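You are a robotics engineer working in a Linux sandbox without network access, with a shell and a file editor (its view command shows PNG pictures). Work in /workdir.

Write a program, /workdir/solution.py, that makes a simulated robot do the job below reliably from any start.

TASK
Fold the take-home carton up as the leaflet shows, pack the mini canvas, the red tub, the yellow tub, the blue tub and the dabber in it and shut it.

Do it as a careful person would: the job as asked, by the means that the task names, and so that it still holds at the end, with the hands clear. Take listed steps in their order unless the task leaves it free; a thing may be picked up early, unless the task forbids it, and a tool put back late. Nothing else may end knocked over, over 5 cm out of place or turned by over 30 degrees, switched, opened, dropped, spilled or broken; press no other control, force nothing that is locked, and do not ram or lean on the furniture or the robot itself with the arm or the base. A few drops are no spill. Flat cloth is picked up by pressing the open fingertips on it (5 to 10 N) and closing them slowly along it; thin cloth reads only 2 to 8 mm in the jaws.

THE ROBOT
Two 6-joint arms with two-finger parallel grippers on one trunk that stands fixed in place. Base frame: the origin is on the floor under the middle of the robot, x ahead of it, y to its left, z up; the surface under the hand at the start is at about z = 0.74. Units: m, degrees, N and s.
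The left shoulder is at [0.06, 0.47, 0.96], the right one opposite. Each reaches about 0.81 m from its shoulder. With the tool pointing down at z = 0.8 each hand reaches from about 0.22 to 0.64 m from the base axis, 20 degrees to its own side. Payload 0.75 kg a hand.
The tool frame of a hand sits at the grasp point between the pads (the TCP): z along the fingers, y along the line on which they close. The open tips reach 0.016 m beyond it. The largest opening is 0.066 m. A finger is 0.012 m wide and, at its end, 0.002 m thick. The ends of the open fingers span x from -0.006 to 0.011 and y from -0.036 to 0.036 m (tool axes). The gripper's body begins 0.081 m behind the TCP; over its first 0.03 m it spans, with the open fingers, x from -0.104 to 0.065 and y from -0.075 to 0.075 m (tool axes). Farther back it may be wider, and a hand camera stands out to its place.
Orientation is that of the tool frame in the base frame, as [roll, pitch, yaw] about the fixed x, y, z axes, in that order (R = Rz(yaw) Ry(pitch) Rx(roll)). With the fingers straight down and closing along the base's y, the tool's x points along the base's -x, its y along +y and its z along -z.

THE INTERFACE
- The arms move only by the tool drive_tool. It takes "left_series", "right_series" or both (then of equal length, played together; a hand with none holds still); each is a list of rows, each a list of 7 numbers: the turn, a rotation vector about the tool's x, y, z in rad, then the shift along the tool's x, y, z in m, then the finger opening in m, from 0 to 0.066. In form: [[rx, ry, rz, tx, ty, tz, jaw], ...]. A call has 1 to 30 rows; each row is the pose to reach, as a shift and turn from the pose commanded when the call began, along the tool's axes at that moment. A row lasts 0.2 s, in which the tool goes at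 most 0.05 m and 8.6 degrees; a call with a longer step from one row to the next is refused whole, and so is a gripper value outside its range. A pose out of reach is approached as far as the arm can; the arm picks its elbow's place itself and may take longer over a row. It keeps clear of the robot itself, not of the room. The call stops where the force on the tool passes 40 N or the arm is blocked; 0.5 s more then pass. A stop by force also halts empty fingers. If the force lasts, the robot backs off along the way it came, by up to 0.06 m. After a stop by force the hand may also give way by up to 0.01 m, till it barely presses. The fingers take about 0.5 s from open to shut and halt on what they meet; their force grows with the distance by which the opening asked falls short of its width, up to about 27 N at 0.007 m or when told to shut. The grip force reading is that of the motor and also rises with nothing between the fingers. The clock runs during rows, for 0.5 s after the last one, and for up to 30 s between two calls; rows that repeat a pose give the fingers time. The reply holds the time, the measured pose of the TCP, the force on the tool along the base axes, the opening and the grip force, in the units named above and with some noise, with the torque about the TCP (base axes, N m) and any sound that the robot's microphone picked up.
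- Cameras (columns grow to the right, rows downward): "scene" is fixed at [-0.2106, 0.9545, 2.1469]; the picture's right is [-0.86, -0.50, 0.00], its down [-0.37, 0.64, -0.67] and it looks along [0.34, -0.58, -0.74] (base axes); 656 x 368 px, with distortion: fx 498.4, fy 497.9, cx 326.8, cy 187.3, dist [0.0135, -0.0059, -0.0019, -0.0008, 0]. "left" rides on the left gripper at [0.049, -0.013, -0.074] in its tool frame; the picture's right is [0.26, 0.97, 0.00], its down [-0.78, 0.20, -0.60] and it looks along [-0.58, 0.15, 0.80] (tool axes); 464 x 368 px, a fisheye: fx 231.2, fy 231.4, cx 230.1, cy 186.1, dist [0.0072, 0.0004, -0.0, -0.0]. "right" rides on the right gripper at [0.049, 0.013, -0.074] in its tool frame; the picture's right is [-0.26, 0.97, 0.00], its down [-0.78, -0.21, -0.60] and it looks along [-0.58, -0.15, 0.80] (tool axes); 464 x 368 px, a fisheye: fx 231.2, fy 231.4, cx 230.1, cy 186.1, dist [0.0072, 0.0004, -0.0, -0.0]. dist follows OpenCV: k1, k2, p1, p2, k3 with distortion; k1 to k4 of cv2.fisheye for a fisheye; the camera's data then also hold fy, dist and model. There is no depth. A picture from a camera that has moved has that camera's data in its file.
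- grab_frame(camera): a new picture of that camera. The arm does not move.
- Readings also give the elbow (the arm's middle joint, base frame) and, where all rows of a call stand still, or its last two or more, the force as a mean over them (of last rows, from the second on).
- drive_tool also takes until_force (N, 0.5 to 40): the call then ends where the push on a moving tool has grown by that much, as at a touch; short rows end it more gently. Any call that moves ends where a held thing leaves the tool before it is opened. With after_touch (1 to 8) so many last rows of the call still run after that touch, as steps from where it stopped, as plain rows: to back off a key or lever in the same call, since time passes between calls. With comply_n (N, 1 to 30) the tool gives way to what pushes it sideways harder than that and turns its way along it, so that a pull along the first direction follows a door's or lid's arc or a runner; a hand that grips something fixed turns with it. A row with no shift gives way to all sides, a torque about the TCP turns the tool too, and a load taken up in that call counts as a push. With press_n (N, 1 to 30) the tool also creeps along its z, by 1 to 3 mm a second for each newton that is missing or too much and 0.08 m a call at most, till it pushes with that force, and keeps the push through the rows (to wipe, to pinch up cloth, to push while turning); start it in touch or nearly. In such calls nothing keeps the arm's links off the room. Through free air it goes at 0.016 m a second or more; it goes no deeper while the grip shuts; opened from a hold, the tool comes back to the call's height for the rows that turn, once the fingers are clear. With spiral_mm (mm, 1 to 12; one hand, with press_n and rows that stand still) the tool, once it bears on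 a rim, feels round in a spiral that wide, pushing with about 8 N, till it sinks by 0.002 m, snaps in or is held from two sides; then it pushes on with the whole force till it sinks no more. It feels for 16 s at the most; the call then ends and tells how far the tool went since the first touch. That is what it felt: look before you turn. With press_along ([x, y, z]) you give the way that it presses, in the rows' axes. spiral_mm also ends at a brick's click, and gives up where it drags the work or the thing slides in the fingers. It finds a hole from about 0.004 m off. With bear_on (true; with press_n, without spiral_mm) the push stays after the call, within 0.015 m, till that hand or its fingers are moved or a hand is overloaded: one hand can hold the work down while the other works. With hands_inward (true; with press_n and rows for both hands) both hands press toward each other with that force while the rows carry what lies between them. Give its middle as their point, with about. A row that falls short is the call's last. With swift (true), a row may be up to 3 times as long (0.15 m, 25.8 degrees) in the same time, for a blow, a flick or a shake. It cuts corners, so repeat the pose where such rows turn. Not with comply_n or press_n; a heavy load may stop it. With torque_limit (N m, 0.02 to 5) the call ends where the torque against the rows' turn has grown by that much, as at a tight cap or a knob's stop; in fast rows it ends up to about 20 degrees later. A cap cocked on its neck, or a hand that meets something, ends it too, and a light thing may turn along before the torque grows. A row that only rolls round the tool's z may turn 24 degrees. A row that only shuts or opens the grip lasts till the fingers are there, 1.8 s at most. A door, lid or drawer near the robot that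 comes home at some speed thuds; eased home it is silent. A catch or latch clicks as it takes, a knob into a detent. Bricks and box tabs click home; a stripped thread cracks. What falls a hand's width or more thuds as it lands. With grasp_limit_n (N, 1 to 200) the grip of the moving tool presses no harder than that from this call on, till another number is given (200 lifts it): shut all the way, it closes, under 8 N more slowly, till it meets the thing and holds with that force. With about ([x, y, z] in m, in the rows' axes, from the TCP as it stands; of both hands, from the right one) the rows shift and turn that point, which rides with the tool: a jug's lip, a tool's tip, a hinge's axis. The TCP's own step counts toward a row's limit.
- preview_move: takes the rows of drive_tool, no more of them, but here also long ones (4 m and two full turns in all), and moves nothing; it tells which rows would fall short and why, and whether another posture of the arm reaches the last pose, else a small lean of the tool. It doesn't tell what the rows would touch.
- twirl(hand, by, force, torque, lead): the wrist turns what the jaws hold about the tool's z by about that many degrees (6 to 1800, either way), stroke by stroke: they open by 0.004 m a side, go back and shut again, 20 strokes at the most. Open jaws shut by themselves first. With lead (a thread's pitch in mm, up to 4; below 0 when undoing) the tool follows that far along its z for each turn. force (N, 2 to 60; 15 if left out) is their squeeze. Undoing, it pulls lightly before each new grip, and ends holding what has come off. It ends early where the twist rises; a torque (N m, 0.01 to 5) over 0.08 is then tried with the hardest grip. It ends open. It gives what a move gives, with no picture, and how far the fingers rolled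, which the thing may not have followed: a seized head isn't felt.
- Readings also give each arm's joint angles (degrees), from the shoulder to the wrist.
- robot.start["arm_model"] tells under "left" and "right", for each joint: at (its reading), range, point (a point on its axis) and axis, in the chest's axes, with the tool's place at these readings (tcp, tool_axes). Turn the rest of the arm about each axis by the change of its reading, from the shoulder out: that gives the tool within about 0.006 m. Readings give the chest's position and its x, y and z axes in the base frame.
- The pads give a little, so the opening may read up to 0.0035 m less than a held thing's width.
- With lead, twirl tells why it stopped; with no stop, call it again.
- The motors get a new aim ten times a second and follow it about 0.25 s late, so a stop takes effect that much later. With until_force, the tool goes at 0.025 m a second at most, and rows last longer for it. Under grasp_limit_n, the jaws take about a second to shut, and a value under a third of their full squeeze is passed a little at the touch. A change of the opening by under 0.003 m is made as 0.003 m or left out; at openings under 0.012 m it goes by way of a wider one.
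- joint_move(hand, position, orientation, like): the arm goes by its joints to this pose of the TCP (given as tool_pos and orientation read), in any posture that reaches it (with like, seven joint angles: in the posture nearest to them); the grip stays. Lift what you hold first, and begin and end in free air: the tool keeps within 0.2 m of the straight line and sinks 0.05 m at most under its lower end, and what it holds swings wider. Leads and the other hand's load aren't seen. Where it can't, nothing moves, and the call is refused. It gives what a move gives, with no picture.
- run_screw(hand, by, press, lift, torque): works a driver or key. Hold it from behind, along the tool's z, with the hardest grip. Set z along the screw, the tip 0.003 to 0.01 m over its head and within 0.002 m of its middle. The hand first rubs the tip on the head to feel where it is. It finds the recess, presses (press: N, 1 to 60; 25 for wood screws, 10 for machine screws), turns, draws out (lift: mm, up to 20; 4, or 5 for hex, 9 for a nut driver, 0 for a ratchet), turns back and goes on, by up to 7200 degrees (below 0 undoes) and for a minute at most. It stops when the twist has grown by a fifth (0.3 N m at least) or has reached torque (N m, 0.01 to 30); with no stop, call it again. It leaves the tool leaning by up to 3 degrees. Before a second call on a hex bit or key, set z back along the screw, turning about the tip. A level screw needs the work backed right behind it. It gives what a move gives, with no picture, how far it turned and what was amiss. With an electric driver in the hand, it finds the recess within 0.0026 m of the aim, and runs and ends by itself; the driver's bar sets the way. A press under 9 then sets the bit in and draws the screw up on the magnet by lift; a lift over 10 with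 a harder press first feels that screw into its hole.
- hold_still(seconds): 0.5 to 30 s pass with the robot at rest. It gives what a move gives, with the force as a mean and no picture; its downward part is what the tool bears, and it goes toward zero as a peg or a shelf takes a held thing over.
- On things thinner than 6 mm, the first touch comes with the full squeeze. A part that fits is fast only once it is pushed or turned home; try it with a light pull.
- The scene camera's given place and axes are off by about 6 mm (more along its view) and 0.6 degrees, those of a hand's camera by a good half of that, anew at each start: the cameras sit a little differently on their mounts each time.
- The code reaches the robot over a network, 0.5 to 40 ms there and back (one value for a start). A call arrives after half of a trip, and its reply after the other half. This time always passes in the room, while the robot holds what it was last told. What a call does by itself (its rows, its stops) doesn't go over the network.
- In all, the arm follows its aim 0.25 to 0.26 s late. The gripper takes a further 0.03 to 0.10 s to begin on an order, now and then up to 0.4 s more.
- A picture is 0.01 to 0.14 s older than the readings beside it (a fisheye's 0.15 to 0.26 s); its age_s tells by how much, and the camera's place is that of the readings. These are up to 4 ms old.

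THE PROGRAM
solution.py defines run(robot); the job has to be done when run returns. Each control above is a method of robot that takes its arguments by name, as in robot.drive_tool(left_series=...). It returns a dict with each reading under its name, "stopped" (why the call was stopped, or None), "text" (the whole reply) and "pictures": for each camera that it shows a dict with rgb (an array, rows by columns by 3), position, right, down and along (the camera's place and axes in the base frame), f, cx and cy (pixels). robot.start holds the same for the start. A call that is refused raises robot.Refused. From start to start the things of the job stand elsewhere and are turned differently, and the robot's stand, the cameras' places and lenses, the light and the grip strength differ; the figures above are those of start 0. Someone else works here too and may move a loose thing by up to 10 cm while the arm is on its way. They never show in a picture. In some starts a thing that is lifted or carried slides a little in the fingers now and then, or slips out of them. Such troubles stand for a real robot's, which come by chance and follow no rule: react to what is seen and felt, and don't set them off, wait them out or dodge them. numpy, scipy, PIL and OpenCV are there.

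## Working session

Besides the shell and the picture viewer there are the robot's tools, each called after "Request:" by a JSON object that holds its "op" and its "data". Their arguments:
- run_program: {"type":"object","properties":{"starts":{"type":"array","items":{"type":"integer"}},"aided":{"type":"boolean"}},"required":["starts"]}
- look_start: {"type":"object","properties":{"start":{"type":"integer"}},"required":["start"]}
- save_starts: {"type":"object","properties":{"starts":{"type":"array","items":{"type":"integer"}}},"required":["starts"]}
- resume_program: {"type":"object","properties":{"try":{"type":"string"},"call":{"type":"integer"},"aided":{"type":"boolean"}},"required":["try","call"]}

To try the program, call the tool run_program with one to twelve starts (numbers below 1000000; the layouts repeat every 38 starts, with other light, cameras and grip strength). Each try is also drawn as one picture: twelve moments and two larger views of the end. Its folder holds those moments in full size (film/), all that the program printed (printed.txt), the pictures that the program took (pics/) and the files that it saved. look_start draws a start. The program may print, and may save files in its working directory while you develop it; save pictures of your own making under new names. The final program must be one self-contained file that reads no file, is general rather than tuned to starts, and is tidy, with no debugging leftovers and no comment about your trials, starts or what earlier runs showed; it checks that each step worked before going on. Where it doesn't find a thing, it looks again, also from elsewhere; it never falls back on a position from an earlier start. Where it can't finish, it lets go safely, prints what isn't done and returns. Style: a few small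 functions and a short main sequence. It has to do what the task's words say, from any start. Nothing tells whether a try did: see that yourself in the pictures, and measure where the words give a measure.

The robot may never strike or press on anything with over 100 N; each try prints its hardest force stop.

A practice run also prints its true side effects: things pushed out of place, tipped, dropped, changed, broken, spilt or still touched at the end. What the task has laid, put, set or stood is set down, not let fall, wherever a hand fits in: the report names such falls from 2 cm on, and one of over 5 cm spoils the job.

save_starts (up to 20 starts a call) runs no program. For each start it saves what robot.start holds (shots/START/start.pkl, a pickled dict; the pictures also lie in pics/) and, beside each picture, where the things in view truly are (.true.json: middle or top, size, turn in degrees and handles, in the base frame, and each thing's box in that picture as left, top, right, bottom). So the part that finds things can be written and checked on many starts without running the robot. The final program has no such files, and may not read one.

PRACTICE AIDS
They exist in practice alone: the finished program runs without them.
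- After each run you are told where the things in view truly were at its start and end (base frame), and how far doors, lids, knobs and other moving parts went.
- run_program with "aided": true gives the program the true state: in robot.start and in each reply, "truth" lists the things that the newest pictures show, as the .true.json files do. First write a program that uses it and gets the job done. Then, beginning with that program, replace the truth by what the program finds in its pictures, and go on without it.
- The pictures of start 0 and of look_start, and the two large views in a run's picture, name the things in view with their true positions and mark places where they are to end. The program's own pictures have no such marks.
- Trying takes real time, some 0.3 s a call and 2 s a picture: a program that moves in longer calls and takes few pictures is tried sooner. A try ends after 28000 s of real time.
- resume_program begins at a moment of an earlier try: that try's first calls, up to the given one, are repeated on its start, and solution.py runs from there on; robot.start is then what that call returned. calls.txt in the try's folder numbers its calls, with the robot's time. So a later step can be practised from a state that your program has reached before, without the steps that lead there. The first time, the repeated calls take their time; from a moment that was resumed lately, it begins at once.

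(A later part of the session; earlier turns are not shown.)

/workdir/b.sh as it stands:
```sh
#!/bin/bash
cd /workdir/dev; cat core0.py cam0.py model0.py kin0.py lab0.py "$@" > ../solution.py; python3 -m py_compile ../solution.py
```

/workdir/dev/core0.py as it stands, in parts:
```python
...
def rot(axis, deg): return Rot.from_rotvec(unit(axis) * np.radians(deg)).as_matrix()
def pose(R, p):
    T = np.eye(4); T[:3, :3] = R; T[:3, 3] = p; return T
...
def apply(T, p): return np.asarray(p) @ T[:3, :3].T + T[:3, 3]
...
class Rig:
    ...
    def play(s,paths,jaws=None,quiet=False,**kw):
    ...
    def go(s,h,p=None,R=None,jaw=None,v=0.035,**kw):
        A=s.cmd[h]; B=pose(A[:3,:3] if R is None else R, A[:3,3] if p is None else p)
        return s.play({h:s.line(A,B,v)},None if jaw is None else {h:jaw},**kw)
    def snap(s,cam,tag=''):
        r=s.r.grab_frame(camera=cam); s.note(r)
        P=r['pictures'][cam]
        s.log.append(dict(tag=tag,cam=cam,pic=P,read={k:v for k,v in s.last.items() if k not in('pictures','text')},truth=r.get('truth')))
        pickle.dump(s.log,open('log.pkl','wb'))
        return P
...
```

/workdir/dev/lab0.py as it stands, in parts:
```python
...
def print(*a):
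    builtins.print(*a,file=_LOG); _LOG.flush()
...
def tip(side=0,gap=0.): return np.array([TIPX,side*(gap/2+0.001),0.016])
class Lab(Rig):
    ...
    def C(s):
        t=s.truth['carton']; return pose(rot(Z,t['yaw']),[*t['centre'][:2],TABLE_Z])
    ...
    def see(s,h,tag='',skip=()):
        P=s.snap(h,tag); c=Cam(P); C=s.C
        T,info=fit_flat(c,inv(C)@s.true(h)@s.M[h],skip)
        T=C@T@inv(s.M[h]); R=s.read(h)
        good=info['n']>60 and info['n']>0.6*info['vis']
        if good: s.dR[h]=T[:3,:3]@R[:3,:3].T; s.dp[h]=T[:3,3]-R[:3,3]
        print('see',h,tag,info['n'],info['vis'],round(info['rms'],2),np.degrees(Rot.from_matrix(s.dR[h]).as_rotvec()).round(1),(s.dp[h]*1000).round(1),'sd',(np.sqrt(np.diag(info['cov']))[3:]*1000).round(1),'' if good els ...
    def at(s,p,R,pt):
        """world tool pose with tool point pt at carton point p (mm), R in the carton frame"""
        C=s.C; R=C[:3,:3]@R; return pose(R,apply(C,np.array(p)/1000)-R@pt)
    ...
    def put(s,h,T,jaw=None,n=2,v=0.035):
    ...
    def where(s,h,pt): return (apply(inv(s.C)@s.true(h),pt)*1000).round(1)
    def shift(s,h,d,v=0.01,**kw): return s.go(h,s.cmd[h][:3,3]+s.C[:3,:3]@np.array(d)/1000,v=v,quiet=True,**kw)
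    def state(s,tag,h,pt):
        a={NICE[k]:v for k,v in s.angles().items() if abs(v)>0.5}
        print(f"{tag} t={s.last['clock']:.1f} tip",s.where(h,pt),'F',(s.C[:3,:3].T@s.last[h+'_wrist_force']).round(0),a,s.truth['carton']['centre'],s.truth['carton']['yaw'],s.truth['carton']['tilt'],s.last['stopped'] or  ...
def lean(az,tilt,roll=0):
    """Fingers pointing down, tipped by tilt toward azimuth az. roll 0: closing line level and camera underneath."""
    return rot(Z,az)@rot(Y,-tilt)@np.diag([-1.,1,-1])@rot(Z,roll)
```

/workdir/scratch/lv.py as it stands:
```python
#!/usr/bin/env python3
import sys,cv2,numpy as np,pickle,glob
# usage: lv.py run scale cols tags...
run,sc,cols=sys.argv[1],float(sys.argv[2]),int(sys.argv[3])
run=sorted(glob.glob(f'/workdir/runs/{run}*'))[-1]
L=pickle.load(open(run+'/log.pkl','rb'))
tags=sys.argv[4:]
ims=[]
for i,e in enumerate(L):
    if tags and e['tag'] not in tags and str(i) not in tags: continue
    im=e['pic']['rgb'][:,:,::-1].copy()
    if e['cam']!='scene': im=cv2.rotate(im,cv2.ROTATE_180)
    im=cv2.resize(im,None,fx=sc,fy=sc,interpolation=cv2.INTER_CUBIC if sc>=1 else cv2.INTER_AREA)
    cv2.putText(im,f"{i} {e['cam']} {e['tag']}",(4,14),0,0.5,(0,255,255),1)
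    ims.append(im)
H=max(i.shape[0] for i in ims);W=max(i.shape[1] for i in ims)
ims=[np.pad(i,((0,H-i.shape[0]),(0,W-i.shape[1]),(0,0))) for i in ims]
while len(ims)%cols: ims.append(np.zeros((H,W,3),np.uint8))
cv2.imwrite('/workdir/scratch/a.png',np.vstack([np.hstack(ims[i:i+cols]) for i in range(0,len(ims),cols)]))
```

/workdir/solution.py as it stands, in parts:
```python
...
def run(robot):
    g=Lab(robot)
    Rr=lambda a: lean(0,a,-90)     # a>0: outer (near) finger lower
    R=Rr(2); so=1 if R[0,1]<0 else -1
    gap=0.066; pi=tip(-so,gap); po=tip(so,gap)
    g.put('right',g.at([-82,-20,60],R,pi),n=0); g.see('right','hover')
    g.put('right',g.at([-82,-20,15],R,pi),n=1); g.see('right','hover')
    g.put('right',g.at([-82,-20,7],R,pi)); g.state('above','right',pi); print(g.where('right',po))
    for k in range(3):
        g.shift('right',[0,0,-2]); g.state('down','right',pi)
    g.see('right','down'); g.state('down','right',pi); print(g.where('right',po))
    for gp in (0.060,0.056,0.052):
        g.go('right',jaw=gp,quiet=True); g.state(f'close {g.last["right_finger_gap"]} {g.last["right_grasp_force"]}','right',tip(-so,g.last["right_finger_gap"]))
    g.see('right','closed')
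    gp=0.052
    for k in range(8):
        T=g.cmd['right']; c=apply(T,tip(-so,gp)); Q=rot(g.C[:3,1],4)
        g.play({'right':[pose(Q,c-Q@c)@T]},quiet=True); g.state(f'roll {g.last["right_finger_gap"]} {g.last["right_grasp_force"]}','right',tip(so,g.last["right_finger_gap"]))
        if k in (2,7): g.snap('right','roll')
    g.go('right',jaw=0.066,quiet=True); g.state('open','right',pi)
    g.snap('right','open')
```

Request:
{"op": "run_program", "data": {"starts": [15], "aided": true}}

```text
start 15: the program ran to its end; ended at 19 s after 28 calls; force stops 0; side effects: th box is still touched; picture: runs/007_start15/film.png
truly, at the start (base frame, m): take-home carton middle [0.418, -0.075, 0.741], turned 2.0 degrees; mini canvas middle [0.511, -0.337, 0.754], turned -70.0 degrees; take-home carton inside top [0.418, -0.073, 0.743], turned 2.0 degrees; red tub middle [0.462, 0.522, 0.756], turned 165.0 degrees; yellow tub middle [0.444, 0.453, 0.756], turned -155.0 degrees; blue tub middle [0.426, 0.383, 0.756], turned -115.0 degrees; dabber middle [0.401, -0.372, 0.754], turned 20.0 degrees; take-home carton left side middle [0.303, -0.08, 0.741], turned to 0.0 degrees (shut 90.0, open 0.0); take-home carton left front ear middle [0.308, -0.202, 0.741], turned to -0.0 degrees (shut 90.0, open 0.0); take-home carton left back ear middle [0.298, 0.04, 0.741], turned to 0.0 degrees (shut 90.0, open 0.0); take-home carton front wall middle [0.423, -0.196, 0.741], turned to -0.0 degrees (shut 90.0, open 0.0); take-home carton back wall middle [0.413, 0.046, 0.741], turned to -0.0 degrees (shut 90.0, open 0.0); take-home carton wall top middle [0.424, -0.223, 0.741], turned to -0.0 degrees (shut 90.0, open 0.0); take-home carton inner wall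 middle [0.425, -0.25, 0.741], turned to 0.0 degrees (shut 90.0, open 0.0); take-home carton right side middle [0.534, -0.07, 0.741], turned to 0.0 degrees (shut 90.0, open 0.0); take-home carton lid flap middle [0.404, 0.272, 0.741], turned to 0.0 degrees (shut 90.0, open 0.0)
truly, at the end (base frame, m): take-home carton middle [0.419, -0.074, 0.741], turned 2.0 degrees; mini canvas middle [0.511, -0.337, 0.754], turned -70.0 degrees; take-home carton inside top [0.419, -0.072, 0.743], turned 2.0 degrees; red tub middle [0.462, 0.522, 0.756], turned 165.0 degrees; yellow tub middle [0.444, 0.453, 0.756], turned -155.0 degrees; blue tub middle [0.426, 0.383, 0.756], turned -115.0 degrees; dabber middle [0.401, -0.372, 0.754], turned 20.0 degrees; take-home carton left side middle [0.303, -0.078, 0.742], turned to 0.5 degrees (shut 90.0, open 0.0); take-home carton left front ear middle [0.308, -0.201, 0.742], turned to 0.0 degrees (shut 90.0, open 0.0); take-home carton left back ear middle [0.298, 0.042, 0.742], turned to 0.0 degrees (shut 90.0, open 0.0); take-home carton front wall middle [0.424, -0.194, 0.742], turned to 0.0 degrees (shut 90.0, open 0.0); take-home carton wall top middle [0.425, -0.222, 0.742], turned to 0.0 degrees (shut 90.0, open 0.0); take-home carton back wall middle [0.414, 0.047, 0.741], turned to 0.0 degrees (shut 90.0, open 0.0); take-home carton inner wall middle [0.426, -0.248, 0.742], turned to 0.0 degrees (shut 90.0, open 0.0); take-home carton right side middle [0.534, -0.069, 0.742], turned to -0.0 degrees (shut 90.0, open 0.0); take-home carton right front ear middle [0.539, -0.191, 0.742], turned to 0.0 degrees (shut 90.0, open 0.0)
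truly, parts that move: take-home carton left side turns from 90 (shut) to 0 (open) degrees: 0 at the start, 0 to 0.5 on the way, 0.5 at the end; take-home carton left front ear turns from 90 (shut) to 0 (open) degrees: -0 at the start, -0 to -0 on the way, 0 at the end; take-home carton left back ear turns from 90 (shut) to 0 (open) degrees: 0 at the start, 0 to 0 on the way, 0 at the end; take-home carton front wall turns from 90 (shut) to 0 (open) degrees: -0 at the start, -0 to -0 on the way, 0 at the end; take-home carton back wall turns from 90 (shut) to 0 (open) degrees: -0 at the start, -0 to -0 on the way, 0 at the end; take-home carton wall top turns from 90 (shut) to 0 (open) degrees: -0 at the start, -0 to -0 on the way, 0 at the end; take-home carton inner wall turns from 90 (shut) to 0 (open) degrees: 0 at the start, 0 to 0 on the way, 0 at the end; take-home carton right side turns from 90 (shut) to 0 (open) degrees: 0 at the start, 0 to 0 on the way, -0 at the end
```

```bash
cd /workdir; tail -n +3 runs/007*/log.txt; python3 scratch/lv.py 007 1 4 3 4 5 6
```

```text
see right hover 223 227 0.26 [ 1.2  1.1 -2.1] [-0.6 -0.7  5.5] sd [0.5 1.7 1.1] 
see right hover 154 158 0.24 [ 1.   0.9 -0.1] [ 0.6 -1.7  2.5] sd [0.3 1.7 0.9] 
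above t=6.9 tip [-80.5 -18.2   7.6] F [1. 2. 3.] {} [0.418, -0.075, 0.741] 2.0 0 
[-148.4  -18.4    4.5]
down t=7.7 tip [-80.5 -17.7   6.8] F [1. 1. 2.] {} [0.418, -0.075, 0.741] 2.0 0 
down t=8.3 tip [-80.6 -18.2   6.2] F [1. 1. 3.] {} [0.418, -0.075, 0.741] 2.0 0 
down t=9.1 tip [-80.9 -18.6   5.3] F [-0. -2.  6.] {} [0.418, -0.075, 0.741] 2.0 0 
see right down 151 155 0.21 [ 1.   0.8 -0.2] [-1.3 -1.4  0.6] sd [0.3 2.1 1. ] 
down t=9.1 tip [-82.8 -18.3   3.5] F [-0. -2.  6.] {} [0.418, -0.075, 0.741] 2.0 0 
[-150.7  -18.4    0.3]
close 0.0602 1.1 t=10.0 tip [-83.9 -18.2   3.2] F [-3. -4.  7.] {} [0.417, -0.075, 0.741] 2.0 0 
close 0.0564 0.3 t=10.9 tip [-84.1 -17.4   3.3] F [-1. -3.  7.] {} [0.416, -0.076, 0.741] 2.0 0 
close 0.0537 3.1 t=11.8 tip [-85.6 -17.3   3.3] F [-3. -3.  7.] {} [0.416, -0.076, 0.741] 2.0 0 
see right closed 141 146 0.28 [0.7 0.9 0.4] [-0.  -8.   3.7] sd [0.4 2.  1.1] 
roll 0.0527 0.2 t=12.6 tip [-140.6  -24.8    7. ] F [-4. -5.  7.] {} [0.416, -0.076, 0.741] 2.0 0 
roll 0.0524 0.3 t=13.5 tip [-140.3  -25.3   10.7] F [-4. -6.  6.] {} [0.416, -0.076, 0.741] 2.0 0 
roll 0.0524 0.2 t=14.2 tip [-139.9  -25.8   14.2] F [-5. -6.  7.] {} [0.416, -0.076, 0.741] 2.0 0 
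roll 0.0521 0.1 t=14.9 tip [-138.8  -26.3   18. ] F [-4. -7.  7.] {} [0.416, -0.076, 0.741] 2.0 0 
roll 0.0521 0.0 t=15.6 tip [-137.9  -26.6   21.3] F [-5. -6.  8.] {} [0.416, -0.076, 0.741] 2.0 0 
roll 0.0521 0.1 t=16.3 tip [-136.8  -27.1   24.7] F [-6. -7.  8.] {} [0.416, -0.076, 0.741] 2.0 0 
roll 0.0521 0.0 t=17.0 tip [-135.7  -27.6   28.2] F [-5. -7.  7.] {} [0.416, -0.076, 0.741] 2.0 0 
roll 0.0518 0.2 t=17.7 tip [-133.6  -29.    31.7] F [-6. -8.  8.] {} [0.416, -0.075, 0.741] 2.0 0 
open t=19.5 tip [-85.4 -27.8   4.8] F [-0.  1.  5.] {} [0.419, -0.074, 0.741] 2.0 0 
```

View /workdir/scratch/a.png

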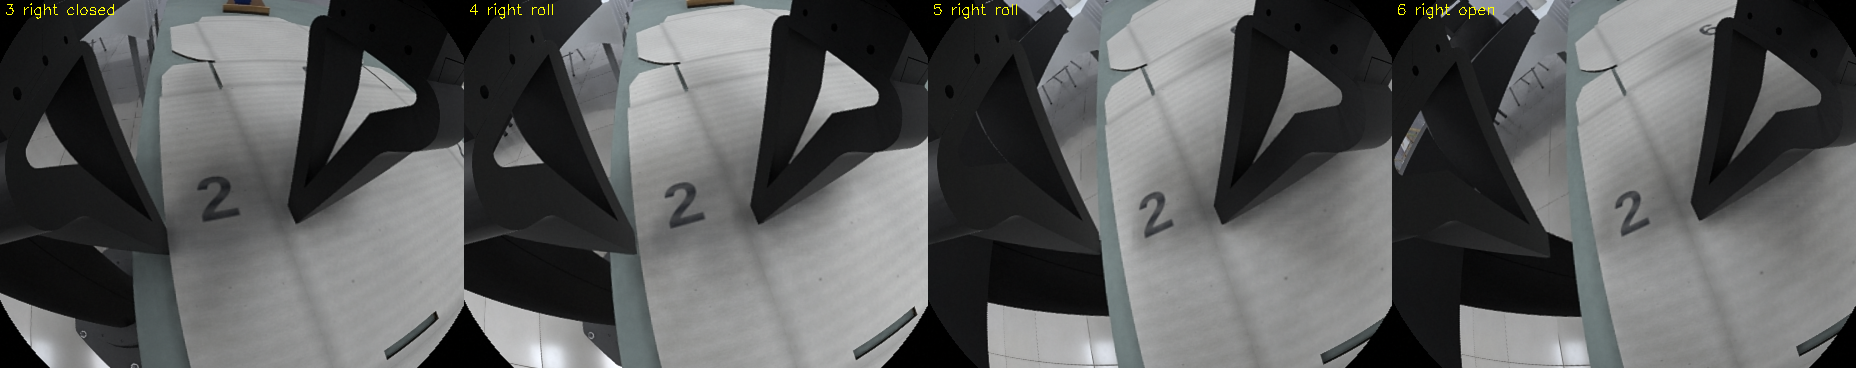

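```bash
cd /workdir; cat > dev/e4.py <<'EOF'
def run(robot):
    g=Lab(robot)
    Rr=lambda a: lean(0,a,-90)     # a>0: outer (near) finger lower
    R=Rr(1); so=1 if R[0,1]<0 else -1
    gap=0.066; pi=tip(-so,gap); po=tip(so,gap)
    g.put('right',g.at([-76,-20,60],R,pi),n=0); g.see('right','hover')
    g.put('right',g.at([-76,-20,15],R,pi),n=1); g.see('right','hover')
    g.put('right',g.at([-76,-20,6],R,pi)); g.state('above','right',pi); print(g.where('right',po))
    g.shift('right',[0,0,-6]); g.state('down','right',pi)
    g.see('right','down'); g.state('down','right',pi); print(g.where('right',po))
    G=lambda: g.last["right_finger_gap"]
    for gp in (0.060,0.056,0.053):
        g.go('right',jaw=gp,quiet=True); g.state(f'close {G()} {g.last["right_grasp_force"]}','right',tip(-so,G()))
    g.snap('right','closed')
    for k in range(6):
        T=g.cmd['right']; c=apply(T,tip(-so,G())); Q=rot(g.C[:3,1],3)
        if k in (1,4): gp-=0.003
        g.play({'right':[pose(Q,c-Q@c)@T]},{'right':gp},quiet=True); g.state(f'roll {G()} {g.last["right_grasp_force"]}','right',tip(so,G()))
        if k in (2,5): g.snap('right','roll')
    g.go('right',jaw=0.066,quiet=True); g.state('open','right',pi)
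    g.snap('right','open')
EOF
./b.sh e4.py
```

```text
(no output)
```

Request:
{"op": "run_program", "data": {"starts": [15], "aided": true}}

```text
start 15: the program ran to its end; ended at 17 s after 24 calls; force stops 0; side effects: th box is still touched; picture: runs/008_start15/film.png
truly, at the start (base frame, m): take-home carton middle [0.418, -0.075, 0.741], turned 2.0 degrees; mini canvas middle [0.511, -0.337, 0.754], turned -70.0 degrees; take-home carton inside top [0.418, -0.073, 0.743], turned 2.0 degrees; red tub middle [0.462, 0.522, 0.756], turned 165.0 degrees; yellow tub middle [0.444, 0.453, 0.756], turned -155.0 degrees; blue tub middle [0.426, 0.383, 0.756], turned -115.0 degrees; dabber middle [0.401, -0.372, 0.754], turned 20.0 degrees; take-home carton left side middle [0.303, -0.08, 0.741], turned to 0.0 degrees (shut 90.0, open 0.0); take-home carton left front ear middle [0.308, -0.202, 0.741], turned to -0.0 degrees (shut 90.0, open 0.0); take-home carton left back ear middle [0.298, 0.04, 0.741], turned to 0.0 degrees (shut 90.0, open 0.0); take-home carton front wall middle [0.423, -0.196, 0.741], turned to -0.0 degrees (shut 90.0, open 0.0); take-home carton back wall middle [0.413, 0.046, 0.741], turned to -0.0 degrees (shut 90.0, open 0.0); take-home carton wall top middle [0.424, -0.223, 0.741], turned to -0.0 degrees (shut 90.0, open 0.0); take-home carton inner wall middle [0.425, -0.25, 0.741], turned to 0.0 degrees (shut 90.0, open 0.0); take-home carton right side middle [0.534, -0.07, 0.741], turned to 0.0 degrees (shut 90.0, open 0.0); take-home carton lid flap middle [0.404, 0.272, 0.741], turned to 0.0 degrees (shut 90.0, open 0.0)
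truly, at the end (base frame, m): take-home carton middle [0.427, -0.071, 0.741], turned 3.0 degrees; mini canvas middle [0.511, -0.337, 0.754], turned -70.0 degrees; take-home carton inside top [0.427, -0.069, 0.743], turned 3.0 degrees; red tub middle [0.462, 0.522, 0.756], turned 165.0 degrees; yellow tub middle [0.444, 0.453, 0.756], turned -155.0 degrees; blue tub middle [0.426, 0.383, 0.756], turned -115.0 degrees; dabber middle [0.401, -0.372, 0.754], turned 20.0 degrees; take-home carton left side middle [0.311, -0.076, 0.742], turned to 1.3 degrees (shut 90.0, open 0.0); take-home carton left front ear middle [0.317, -0.199, 0.742], turned to -0.0 degrees (shut 90.0, open 0.0); take-home carton left back ear middle [0.306, 0.044, 0.742], turned to 0.0 degrees (shut 90.0, open 0.0); take-home carton front wall middle [0.433, -0.192, 0.742], turned to 0.0 degrees (shut 90.0, open 0.0); take-home carton back wall middle [0.421, 0.05, 0.741], turned to 0.0 degrees (shut 90.0, open 0.0); take-home carton wall top middle [0.434, -0.219, 0.742], turned to -0.0 degrees (shut 90.0, open 0.0); take-home carton inner wall middle [0.435, -0.246, 0.742], turned to 0.0 degrees (shut 90.0, open 0.0); take-home carton right side middle [0.543, -0.066, 0.742], turned to 0.0 degrees (shut 90.0, open 0.0); take-home carton left lid wing middle [0.31, 0.163, 0.742], turned to 0.0 degrees (shut 90.0, open 0.0)
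truly, parts that move: take-home carton left side turns from 90 (shut) to 0 (open) degrees: 0 at the start, 0 to 3.1 on the way, 1.3 at the end; take-home carton left front ear turns from 90 (shut) to 0 (open) degrees: -0 at the start, -0 to -0 on the way, -0 at the end; take-home carton left back ear turns from 90 (shut) to 0 (open) degrees: 0 at the start, 0 to 0 on the way, 0 at the end; take-home carton front wall turns from 90 (shut) to 0 (open) degrees: -0 at the start, -0 to -0 on the way, 0 at the end; take-home carton back wall turns from 90 (shut) to 0 (open) degrees: -0 at the start, -0 to -0 on the way, 0 at the end; take-home carton wall top turns from 90 (shut) to 0 (open) degrees: -0 at the start, -0 to -0 on the way, -0 at the end; take-home carton inner wall turns from 90 (shut) to 0 (open) degrees: 0 at the start, 0 to 0 on the way, 0 at the end; take-home carton right side turns from 90 (shut) to 0 (open) degrees: 0 at the start, 0 to 0 on the way, 0 at the end
```

```bash
cd /workdir; tail -n +3 runs/008*/log.txt; python3 scratch/lv.py 008 1 4 3 4 5 6
```

```text
see right hover 207 209 0.25 [ 1.1  1.2 -1.6] [-0.7 -1.   5.1] sd [0.6 1.6 1. ] 
see right hover 159 163 0.24 [ 1.1  0.8 -0.1] [-0.2 -1.5  2.3] sd [0.3 2.1 1. ] 
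above t=6.9 tip [-74.4 -17.9   7.4] F [2. 2. 2.] {} [0.418, -0.075, 0.741] 2.0 0 
[-142.4  -17.5    5.6]
down t=7.7 tip [-74.3 -17.2   4.7] F [ 0. -1.  7.] {} [0.418, -0.075, 0.741] 2.0 0 
see right down 189 192 0.28 [ 1.   0.8 -0. ] [-0.9 -2.4  1.3] sd [0.3 2.2 0.9] 
down t=7.7 tip [-75.1 -18.    3.7] F [ 0. -1.  7.] {} [0.418, -0.075, 0.741] 2.0 0 
[-143.   -17.7    1.8]
close 0.0618 4.5 t=8.6 tip [-77.  -17.6   3.7] F [-1. -2. 10.] {} [0.418, -0.075, 0.741] 2.0 0 
close 0.0575 4.4 t=9.5 tip [-81.6 -17.4   3.9] F [-1. -2. 10.] {} [0.42, -0.075, 0.741] 2.0 0 
close 0.0548 4.1 t=10.4 tip [-83.4 -16.8   3.8] F [ 1.  0. 10.] {} [0.42, -0.075, 0.741] 2.0 0 
roll 0.0548 3.1 t=11.2 tip [-140.3  -16.9    4.4] F [-3. -5.  6.] {'sideL': 3.1} [0.42, -0.075, 0.741] 2.0 0 
roll 0.05 0.6 t=12.4 tip [-139.7  -17.7    7.1] F [-4. -6.  7.] {'sideL': 1.3} [0.421, -0.075, 0.741] 2.0 0 
roll 0.0497 0.4 t=13.1 tip [-139.4  -18.2    9.6] F [-4. -5.  7.] {'sideL': 1.3} [0.421, -0.075, 0.741] 2.0 0 
roll 0.0497 0.1 t=13.8 tip [-138.9  -18.8   12.3] F [-5. -7.  8.] {'sideL': 1.3} [0.421, -0.075, 0.741] 2.0 0 
roll 0.0467 0.3 t=14.5 tip [-136.5  -18.7   14.1] F [-3. -6.  6.] {'sideL': 1.3} [0.421, -0.075, 0.741] 2.0 0 
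roll 0.0464 0.1 t=15.2 tip [-134.7  -19.    16.4] F [-5. -7.  7.] {'sideL': 1.3} [0.42, -0.075, 0.741] 2.0 0 
open t=16.9 tip [-87.  -18.3   3. ] F [0. 2. 4.] {'sideL': 1.3} [0.427, -0.071, 0.741] 3.0 0 
```

View /workdir/scratch/a.png

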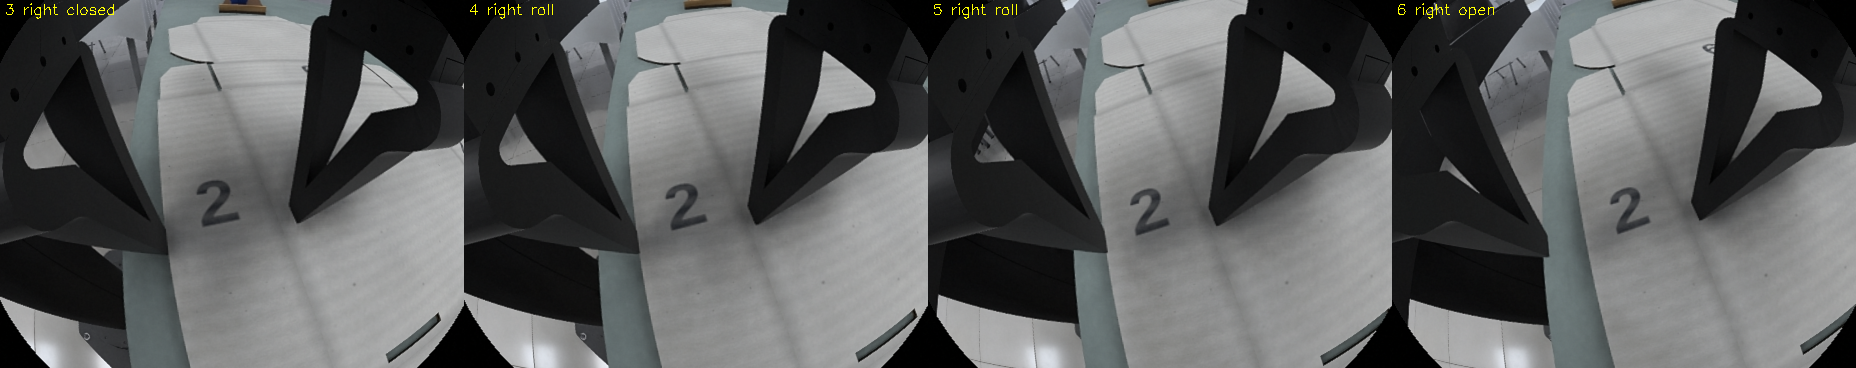

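```bash
cd /workdir; cat > dev/e4.py <<'EOF'
def run(robot):
    g=Lab(robot)
    Rr=lambda a: lean(0,a,-90)     # a>0: outer (near) finger lower
    R=Rr(2); so=1 if R[0,1]<0 else -1
    gap=0.066; pi=tip(-so,gap); po=tip(so,gap)
    g.put('right',g.at([-76,-20,60],R,pi),n=0); g.see('right','hover')
    g.put('right',g.at([-76,-20,15],R,pi),n=1); g.see('right','hover')
    g.put('right',g.at([-76,-20,6],R,pi)); g.state('above','right',pi); print(g.where('right',po))
    g.shift('right',[0,0,-7]); g.state('down','right',pi)
    g.see('right','down'); g.state('down','right',pi); print(g.where('right',po))
    G=lambda: g.last["right_finger_gap"]
    g.play({'right':[g.cmd['right']]*4},{'right':0.0},quiet=True,grasp_limit_n=4); g.state(f'close {G()} {g.last["right_grasp_force"]}','right',tip(-so,G()))
    g.snap('right','closed')
    for k in range(6):
        T=g.cmd['right']; c=apply(T,tip(-so,G())); Q=rot(g.C[:3,1],3)
        g.play({'right':[pose(Q,c-Q@c)@T]},quiet=True); g.state(f'roll {G()} {g.last["right_grasp_force"]}','right',tip(so,G()))
        if k in (2,5): g.snap('right','roll')
    g.go('right',jaw=0.066,quiet=True); g.state('open','right',pi)
    g.snap('right','open')
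EOF
./b.sh e4.py
```

```text
(no output)
```

Request:
{"op": "run_program", "data": {"starts": [15], "aided": true}}

```text
start 15: the program ran to its end; ended at 21 s after 22 calls; force stops 0; side effects: th box is still touched; picture: runs/009_start15/film.png
truly, at the start (base frame, m): take-home carton middle [0.418, -0.075, 0.741], turned 2.0 degrees; mini canvas middle [0.511, -0.337, 0.754], turned -70.0 degrees; take-home carton inside top [0.418, -0.073, 0.743], turned 2.0 degrees; red tub middle [0.462, 0.522, 0.756], turned 165.0 degrees; yellow tub middle [0.444, 0.453, 0.756], turned -155.0 degrees; blue tub middle [0.426, 0.383, 0.756], turned -115.0 degrees; dabber middle [0.401, -0.372, 0.754], turned 20.0 degrees; take-home carton left side middle [0.303, -0.08, 0.741], turned to 0.0 degrees (shut 90.0, open 0.0); take-home carton left front ear middle [0.308, -0.202, 0.741], turned to -0.0 degrees (shut 90.0, open 0.0); take-home carton left back ear middle [0.298, 0.04, 0.741], turned to 0.0 degrees (shut 90.0, open 0.0); take-home carton front wall middle [0.423, -0.196, 0.741], turned to -0.0 degrees (shut 90.0, open 0.0); take-home carton back wall middle [0.413, 0.046, 0.741], turned to -0.0 degrees (shut 90.0, open 0.0); take-home carton wall top middle [0.424, -0.223, 0.741], turned to -0.0 degrees (shut 90.0, open 0.0); take-home carton inner wall middle [0.425, -0.25, 0.741], turned to 0.0 degrees (shut 90.0, open 0.0); take-home carton right side middle [0.534, -0.07, 0.741], turned to 0.0 degrees (shut 90.0, open 0.0); take-home carton lid flap middle [0.404, 0.272, 0.741], turned to 0.0 degrees (shut 90.0, open 0.0)
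truly, at the end (base frame, m): take-home carton middle [0.419, -0.07, 0.741], turned 2.0 degrees; mini canvas middle [0.511, -0.337, 0.754], turned -70.0 degrees; take-home carton inside top [0.419, -0.069, 0.743], turned 2.0 degrees; red tub middle [0.462, 0.522, 0.756], turned 165.0 degrees; yellow tub middle [0.444, 0.453, 0.756], turned -155.0 degrees; blue tub middle [0.426, 0.383, 0.756], turned -115.0 degrees; dabber middle [0.401, -0.372, 0.754], turned 20.0 degrees; take-home carton left side middle [0.303, -0.074, 0.742], turned to 0.4 degrees (shut 90.0, open 0.0); take-home carton left front ear middle [0.307, -0.196, 0.742], turned to 0.0 degrees (shut 90.0, open 0.0); take-home carton left back ear middle [0.3, 0.047, 0.742], turned to 0.0 degrees (shut 90.0, open 0.0); take-home carton front wall middle [0.422, -0.191, 0.742], turned to 0.0 degrees (shut 90.0, open 0.0); take-home carton wall top middle [0.423, -0.219, 0.742], turned to -0.0 degrees (shut 90.0, open 0.0); take-home carton back wall middle [0.416, 0.05, 0.742], turned to 0.0 degrees (shut 90.0, open 0.0); take-home carton inner wall middle [0.424, -0.245, 0.742], turned to -0.0 degrees (shut 90.0, open 0.0); take-home carton right side middle [0.535, -0.067, 0.742], turned to 0.0 degrees (shut 90.0, open 0.0); take-home carton right front ear middle [0.538, -0.19, 0.742], turned to -0.0 degrees (shut 90.0, open 0.0)
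truly, parts that move: take-home carton left side turns from 90 (shut) to 0 (open) degrees: 0 at the start, 0 to 6.3 on the way, 0.4 at the end; take-home carton left front ear turns from 90 (shut) to 0 (open) degrees: -0 at the start, -0 to -0 on the way, 0 at the end; take-home carton left back ear turns from 90 (shut) to 0 (open) degrees: 0 at the start, 0 to 0 on the way, 0 at the end; take-home carton front wall turns from 90 (shut) to 0 (open) degrees: -0 at the start, -0 to -0 on the way, 0 at the end; take-home carton back wall turns from 90 (shut) to 0 (open) degrees: -0 at the start, -0 to -0 on the way, 0 at the end; take-home carton wall top turns from 90 (shut) to 0 (open) degrees: -0 at the start, -0 to -0 on the way, -0 at the end; take-home carton inner wall turns from 90 (shut) to 0 (open) degrees: 0 at the start, 0 to 0 on the way, -0 at the end; take-home carton right side turns from 90 (shut) to 0 (open) degrees: 0 at the start, 0 to 0 on the way, 0 at the end
```

```bash
cd /workdir; tail -n +3 runs/009*/log.txt; python3 scratch/lv.py 009 1 4 3 4 5 6
```

```text
see right hover 217 219 0.25 [ 1.3  1.  -1.5] [-0.3 -1.   3.8] sd [0.5 1.6 1. ] 
see right hover 160 164 0.23 [ 1.1  0.9 -0.1] [ 0.5 -1.3  2.2] sd [0.3 2.  0.9] 
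above t=6.9 tip [-74.4 -19.6   6.1] F [2. 3. 2.] {} [0.418, -0.075, 0.741] 2.0 0 
[-142.3  -19.5    3.2]
down t=7.7 tip [-74.  -18.8   4.7] F [ 0. -2. 11.] {} [0.418, -0.075, 0.741] 2.0 0 
see right down 189 193 0.26 [ 1.   0.8 -0.1] [-1.1 -2.4  1.2] sd [0.3 2.3 1. ] 
down t=7.7 tip [-75.6 -19.8   3.7] F [ 0. -2. 11.] {} [0.418, -0.075, 0.741] 2.0 0 
[-143.6  -19.9    0.7]
close 0.0605 4.7 t=13.8 tip [-78.2 -19.3   3.8] F [-0. -1. 11.] {} [0.418, -0.075, 0.741] 2.0 0 
roll 0.0605 4.9 t=14.5 tip [-141.   -19.8    3.3] F [-4. -6.  9.] {'sideL': 3.2} [0.418, -0.075, 0.741] 2.0 0 
roll 0.0605 5.2 t=15.2 tip [-140.9  -20.1    6.7] F [-4. -6.  9.] {'sideL': 6.3} [0.418, -0.075, 0.741] 2.0 0 
roll 0.0489 0.1 t=16.4 tip [-130.7  -19.7    8.8] F [-3. -5.  8.] {} [0.415, -0.076, 0.742] 2.0 0 
roll 0.0375 0.5 t=17.2 tip [-120.9  -21.4    9.6] F [-3. -5.  6.] {} [0.411, -0.077, 0.741] 1.0 0 
roll 0.0259 0.5 t=18.1 tip [-111.3  -20.9    9. ] F [-4. -4.  6.] {} [0.406, -0.078, 0.741] 1.0 0 
roll 0.0113 0.1 t=19.1 tip [-102.2  -21.6    7.1] F [-3. -5.  2.] {} [0.402, -0.079, 0.742] 0.0 0 
open t=21.0 tip [-85.6 -20.5   2.7] F [-5. -3. 10.] {} [0.419, -0.07, 0.741] 2.0 0 
```

View /workdir/scratch/a.png

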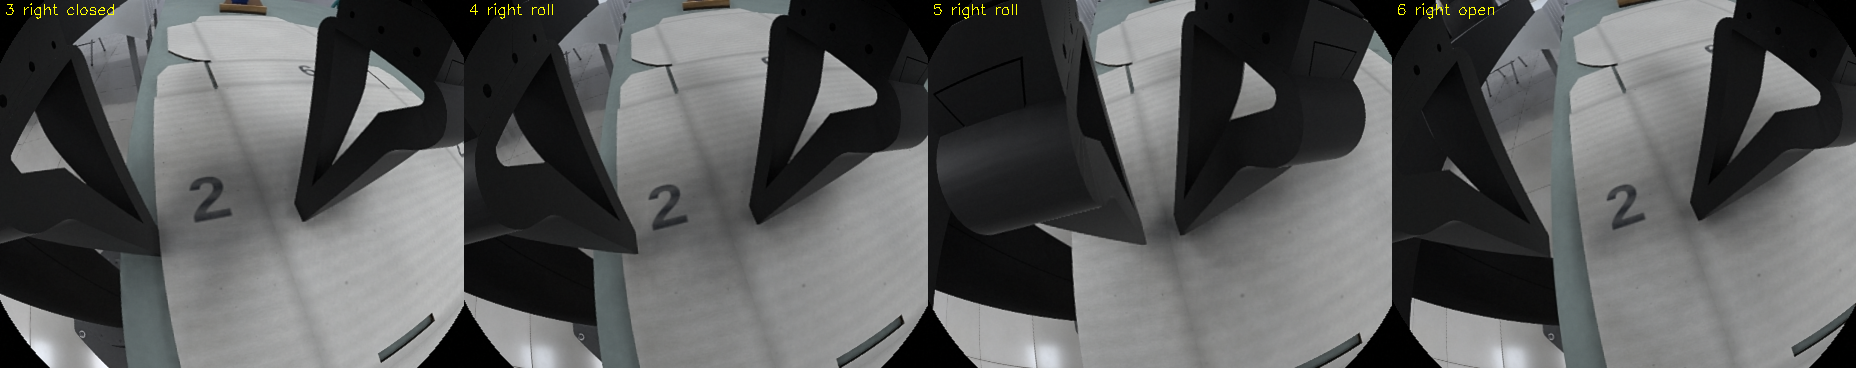

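```bash
cd /workdir; cat >> dev/lab0.py <<'EOF'
class Counted:
    """Counts calls and keeps the rig's state before each, for resuming."""
    def __init__(s,robot,n=0): s._r=robot; s.n=n; s.start=robot.start; s.Refused=robot.Refused; s.rig=None; s.states={}
    def keep(s):
        s.states[s.n]=pickle.dumps({k:v for k,v in s.rig.__dict__.items() if k not in('r','log')}|{'last':{k:v for k,v in s.rig.last.items() if k!='pictures'}})
    def save(s): s.keep(); pickle.dump(s.states,open('states.pkl','wb'))
    def __getattr__(s,name):
        def call(**kw):
            s.keep(); s.n+=1; return getattr(s._r,name)(**kw)
        return call
def run(robot):
    st=globals().get('RESUME'); r=Counted(robot,st[0] if st else 0)
    if st:
        g=Lab.__new__(Lab); g.__dict__.update(pickle.loads(st[1])); g.r=r; g.log=[]
    else: g=Lab(r)
    r.rig=g
    try: main(g)
    except Exception:
        import traceback; print(traceback.format_exc())
    r.save()
EOF
sed -i 's/print(f"{tag} t={s.last/print(f"#{s.r.n} {tag} t={s.last/' dev/lab0.py
cat > r.sh <<'EOF'
#!/bin/bash
# r.sh try call files...
T=$1; N=$2; shift 2; /workdir/b.sh "$@"
python3 - <<PY
import pickle,glob
S=pickle.load(open(sorted(glob.glob('/workdir/runs/$T*'))[-1]+'/states.pkl','rb'))
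open('/workdir/solution.py','a').write('\nRESUME=($N,%r)\n'%S[$N])
PY
EOF
chmod +x r.sh
cat > dev/e4.py <<'EOF'
def main(g):
    Rr=lambda a: lean(0,a,-90)     # a>0: outer (near) finger lower
    R=Rr(3); so=1 if R[0,1]<0 else -1
    gap=0.066; pi=tip(-so,gap); po=tip(so,gap)
    g.put('right',g.at([-76,-20,60],R,pi),n=0); g.see('right','hover')
    g.put('right',g.at([-76,-20,15],R,pi),n=1); g.see('right','hover')
    g.put('right',g.at([-76,-20,6.5],R,pi)); g.state('above','right',pi); print(g.where('right',po))
    g.shift('right',[0,0,-8]); g.state('down','right',pi)
    G=lambda: g.last["right_finger_gap"]
    g.play({'right':[g.cmd['right']]*4},{'right':0.0},quiet=True,grasp_limit_n=5); g.state(f'close {G()} {g.last["right_grasp_force"]}','right',tip(-so,G()))
    T=g.cmd['right']; c=apply(T,tip(-so,G())); P=[]
    for k in range(1,6):
        Q=rot(g.C[:3,1],7*k); P.append(pose(Q,c-Q@c)@T)
    g.play({'right':P},quiet=True); g.state(f'roll {G()} {g.last["right_grasp_force"]}','right',tip(so,G()))
    g.snap('right','roll')
    g.go('right',jaw=0.066,quiet=True); g.state('open','right',pi)
    g.snap('right','open')
EOF
./b.sh e4.py
```

```text
(no output)
```

Request:
{"op": "run_program", "data": {"starts": [15], "aided": true}}

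```text
start 15: the program ran to its end; ended at 17 s after 14 calls; force stops 0; side effects: th box is still touched; th box left side is still touched; picture: runs/010_start15/film.png
truly, at the start (base frame, m): take-home carton middle [0.418, -0.075, 0.741], turned 2.0 degrees; mini canvas middle [0.511, -0.337, 0.754], turned -70.0 degrees; take-home carton inside top [0.418, -0.073, 0.743], turned 2.0 degrees; red tub middle [0.462, 0.522, 0.756], turned 165.0 degrees; yellow tub middle [0.444, 0.453, 0.756], turned -155.0 degrees; blue tub middle [0.426, 0.383, 0.756], turned -115.0 degrees; dabber middle [0.401, -0.372, 0.754], turned 20.0 degrees; take-home carton left side middle [0.303, -0.08, 0.741], turned to 0.0 degrees (shut 90.0, open 0.0); take-home carton left front ear middle [0.308, -0.202, 0.741], turned to -0.0 degrees (shut 90.0, open 0.0); take-home carton left back ear middle [0.298, 0.04, 0.741], turned to 0.0 degrees (shut 90.0, open 0.0); take-home carton front wall middle [0.423, -0.196, 0.741], turned to -0.0 degrees (shut 90.0, open 0.0); take-home carton back wall middle [0.413, 0.046, 0.741], turned to -0.0 degrees (shut 90.0, open 0.0); take-home carton wall top middle [0.424, -0.223, 0.741], turned to -0.0 degrees (shut 90.0, open 0.0); take-home carton inner wall middle [0.425, -0.25, 0.741], turned to 0.0 degrees (shut 90.0, open 0.0); take-home carton right side middle [0.534, -0.07, 0.741], turned to 0.0 degrees (shut 90.0, open 0.0); take-home carton lid flap middle [0.404, 0.272, 0.741], turned to 0.0 degrees (shut 90.0, open 0.0)
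truly, at the end (base frame, m): take-home carton middle [0.427, -0.068, 0.741], turned 3.0 degrees; mini canvas middle [0.511, -0.337, 0.754], turned -70.0 degrees; take-home carton inside top [0.427, -0.066, 0.743], turned 3.0 degrees; red tub middle [0.462, 0.522, 0.756], turned 165.0 degrees; yellow tub middle [0.444, 0.453, 0.756], turned -155.0 degrees; blue tub middle [0.426, 0.383, 0.756], turned -115.0 degrees; dabber middle [0.401, -0.372, 0.754], turned 20.0 degrees; take-home carton left side middle [0.311, -0.073, 0.742], turned to 0.4 degrees (shut 90.0, open 0.0); take-home carton left front ear middle [0.317, -0.196, 0.742], turned to 0.0 degrees (shut 90.0, open 0.0); take-home carton left back ear middle [0.306, 0.047, 0.742], turned to 0.0 degrees (shut 90.0, open 0.0); take-home carton front wall middle [0.433, -0.189, 0.742], turned to 0.0 degrees (shut 90.0, open 0.0); take-home carton wall top middle [0.434, -0.216, 0.742], turned to 0.0 degrees (shut 90.0, open 0.0); take-home carton back wall middle [0.421, 0.053, 0.742], turned to 0.0 degrees (shut 90.0, open 0.0); take-home carton inner wall middle [0.435, -0.243, 0.742], turned to -0.0 degrees (shut 90.0, open 0.0); take-home carton right side middle [0.542, -0.062, 0.742], turned to 0.0 degrees (shut 90.0, open 0.0); take-home carton right front ear middle [0.548, -0.185, 0.742], turned to 0.0 degrees (shut 90.0, open 0.0)
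truly, parts that move: take-home carton left side turns from 90 (shut) to 0 (open) degrees: 0 at the start, 0 to 0.4 on the way, 0.4 at the end; take-home carton left front ear turns from 90 (shut) to 0 (open) degrees: -0 at the start, -0 to -0 on the way, 0 at the end; take-home carton left back ear turns from 90 (shut) to 0 (open) degrees: 0 at the start, 0 to 0 on the way, 0 at the end; take-home carton front wall turns from 90 (shut) to 0 (open) degrees: -0 at the start, -0 to -0 on the way, 0 at the end; take-home carton back wall turns from 90 (shut) to 0 (open) degrees: -0 at the start, -0 to -0 on the way, 0 at the end; take-home carton wall top turns from 90 (shut) to 0 (open) degrees: -0 at the start, -0 to -0 on the way, 0 at the end; take-home carton inner wall turns from 90 (shut) to 0 (open) degrees: 0 at the start, 0 to 0 on the way, -0 at the end; take-home carton right side turns from 90 (shut) to 0 (open) degrees: 0 at the start, 0 to 0 on the way, 0 at the end
```

```bash
cd /workdir; tail -n +3 runs/010*/log.txt
```

```text
see right hover 224 227 0.23 [ 1.2  1.1 -2.1] [-0.6 -1.   5.8] sd [0.5 1.5 1. ] 
see right hover 159 163 0.24 [ 1.   0.8 -0.1] [ 0.8 -1.2  3.1] sd [0.3 2.  0.9] 
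#8 above t=6.8 tip [-73.8 -18.2   8. ] F [2. 2. 2.] {} [0.418, -0.075, 0.741] 2.0 0 
[-141.7  -18.4    3.8]
#9 down t=7.6 tip [-74.  -17.3   6.8] F [-1. -4. 15.] {} [0.418, -0.075, 0.741] 2.0 0 
#10 close 0.0481 5.0 t=13.7 tip [-88.6 -16.3   5.7] F [-5. -5. 14.] {} [0.419, -0.074, 0.742] 2.0 0 
#11 roll 0.0332 0.0 t=15.2 tip [-123.3  -20.9   22.4] F [-6. -6.  5.] {} [0.419, -0.073, 0.741] 2.0 0 
#13 open t=17.2 tip [-91.7 -19.7   3.4] F [-5. -4. 12.] {} [0.427, -0.068, 0.741] 3.0 0 
```

```bash
cd /workdir; cat > dev/e4.py <<'EOF'
def pinch(g,tilt,depth,grip,step,n,lean_y=0):
    print('--- tilt',tilt,'depth',depth,'grip',grip,'step',step,'n',n,'lean',lean_y)
    R=rot(X,lean_y)@lean(0,tilt,-90); so=1 if R[0,1]<0 else -1
    gap=0.066; pi=tip(-so,gap); po=tip(so,gap)
    g.put('right',g.at([-79,-20,15],R,pi),jaw=0.066,n=1); g.see('right','hover')
    g.put('right',g.at([-79,-20,7],R,pi))
    g.shift('right',[0,0,-depth]); g.state('down','right',po)
    G=lambda: g.last["right_finger_gap"]
    g.play({'right':[g.cmd['right']]*2},{'right':0.0},quiet=True,grasp_limit_n=grip); g.state(f'close {G()} {g.last["right_grasp_force"]}','right',tip(-so,G()))
    T=g.cmd['right']; c=apply(T,tip(-so,G())); P=[]
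    for k in range(1,n+1):
        Q=rot(g.C[:3,1],step*k); P.append(pose(Q,c-Q@c)@T)
    g.play({'right':P},quiet=True); g.state(f'roll {G()} {g.last["right_grasp_force"]}','right',tip(so,G()))
    if g.truth['left side']['now']>15:
        g.snap('right','roll')
    g.go('right',g.cmd['right'][:3,3]+[0,0,0.008],jaw=0.066,quiet=True); g.state('open','right',pi)
    g.shift('right',[0,0,30]); g.state('away','right',pi)
    return g.truth['left side']['now']
def main(g):
    R=lean(0,2,-90)
    g.put('right',g.at([-110,-20,60],R,tip()),n=0); g.see('right','hover')
    for a in [(2,8,4,7,2),(2,8,4,7,5),(2,10,7,7,2),(2,10,7,7,5),(2,6,2,7,2),(2,8,4,7,3,25)]:
        if pinch(g,*a)>6: break
EOF
./b.sh e4.py
```

```text
(no output)
```

Request:
{"op": "run_program", "data": {"starts": [15], "aided": true}}

```text
start 15: the program ran to its end; ended at 90 s after 68 calls; force stops 0; side effects: none; picture: runs/011_start15/film.png
truly, at the start (base frame, m): take-home carton middle [0.418, -0.075, 0.741], turned 2.0 degrees; mini canvas middle [0.511, -0.337, 0.754], turned -70.0 degrees; take-home carton inside top [0.418, -0.073, 0.743], turned 2.0 degrees; red tub middle [0.462, 0.522, 0.756], turned 165.0 degrees; yellow tub middle [0.444, 0.453, 0.756], turned -155.0 degrees; blue tub middle [0.426, 0.383, 0.756], turned -115.0 degrees; dabber middle [0.401, -0.372, 0.754], turned 20.0 degrees; take-home carton left side middle [0.303, -0.08, 0.741], turned to 0.0 degrees (shut 90.0, open 0.0); take-home carton left front ear middle [0.308, -0.202, 0.741], turned to -0.0 degrees (shut 90.0, open 0.0); take-home carton left back ear middle [0.298, 0.04, 0.741], turned to 0.0 degrees (shut 90.0, open 0.0); take-home carton front wall middle [0.423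, -0.196, 0.741], turned to -0.0 degrees (shut 90.0, open 0.0); take-home carton back wall middle [0.413, 0.046, 0.741], turned to -0.0 degrees (shut 90.0, open 0.0); take-home carton wall top middle [0.424, -0.223, 0.741], turned to -0.0 degrees (shut 90.0, open 0.0); take-home carton inner wall middle [0.425, -0.25, 0.741], turned to 0.0 degrees (shut 90.0, open 0.0); take-home carton right side middle [0.534, -0.07, 0.741], turned to 0.0 degrees (shut 90.0, open 0.0); take-home carton lid flap middle [0.404, 0.272, 0.741], turned to 0.0 degrees (shut 90.0, open 0.0)
truly, at the end (base frame, m): take-home carton middle [0.425, -0.061, 0.742], turned 1.0 degrees; mini canvas middle [0.511, -0.337, 0.754], turned -70.0 degrees; take-home carton inside top [0.425, -0.059, 0.743], turned 1.0 degrees; red tub middle [0.462, 0.522, 0.756], turned 165.0 degrees; yellow tub middle [0.444, 0.453, 0.756], turned -155.0 degrees; blue tub middle [0.426, 0.383, 0.756], turned -115.0 degrees; dabber middle [0.401, -0.372, 0.754], turned 20.0 degrees; take-home carton left side middle [0.31, -0.063, 0.742], turned to 0.8 degrees (shut 90.0, open 0.0); take-home carton left front ear middle [0.312, -0.185, 0.742], turned to 0.1 degrees (shut 90.0, open 0.0); take-home carton left back ear middle [0.308, 0.057, 0.742], turned to 0.1 degrees (shut 90.0, open 0.0); take-home carton front wall middle [0.427, -0.182, 0.742], turned to 0.0 degrees (shut 90.0, open 0.0); take-home carton wall top middle [0.427, -0.209, 0.742], turned to -0.0 degrees (shut 90.0, open 0.0); take-home carton back wall middle [0.424, 0.06, 0.741], turned to -0.0 degrees (shut 90.0, open 0.0); take-home carton inner wall middle [0.428, -0.236, 0.742], turned to -0.0 degrees (shut 90.0, open 0.0); take-home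 carton right side middle [0.541, -0.06, 0.742], turned to 0.0 degrees (shut 90.0, open 0.0); take-home carton right front ear middle [0.543, -0.182, 0.742], turned to 0.0 degrees (shut 90.0, open 0.0)
truly, parts that move: take-home carton left side turns from 90 (shut) to 0 (open) degrees: 0 at the start, 0 to 1.2 on the way, 0.8 at the end; take-home carton left front ear turns from 90 (shut) to 0 (open) degrees: -0 at the start, -0 to 0.1 on the way, 0.1 at the end; take-home carton left back ear turns from 90 (shut) to 0 (open) degrees: 0 at the start, 0 to 0.1 on the way, 0.1 at the end; take-home carton front wall turns from 90 (shut) to 0 (open) degrees: -0 at the start, -0 to -0 on the way, 0 at the end; take-home carton back wall turns from 90 (shut) to 0 (open) degrees: -0 at the start, -0 to -0 on the way, -0 at the end; take-home carton wall top turns from 90 (shut) to 0 (open) degrees: -0 at the start, -0 to -0 on the way, -0 at the end; take-home carton inner wall turns from 90 (shut) to 0 (open) degrees: 0 at the start, 0 to 0 on the way, -0 at the end; take-home carton right side turns from 90 (shut) to 0 (open) degrees: 0 at the start, 0 to 0 on the way, 0 at the end
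```

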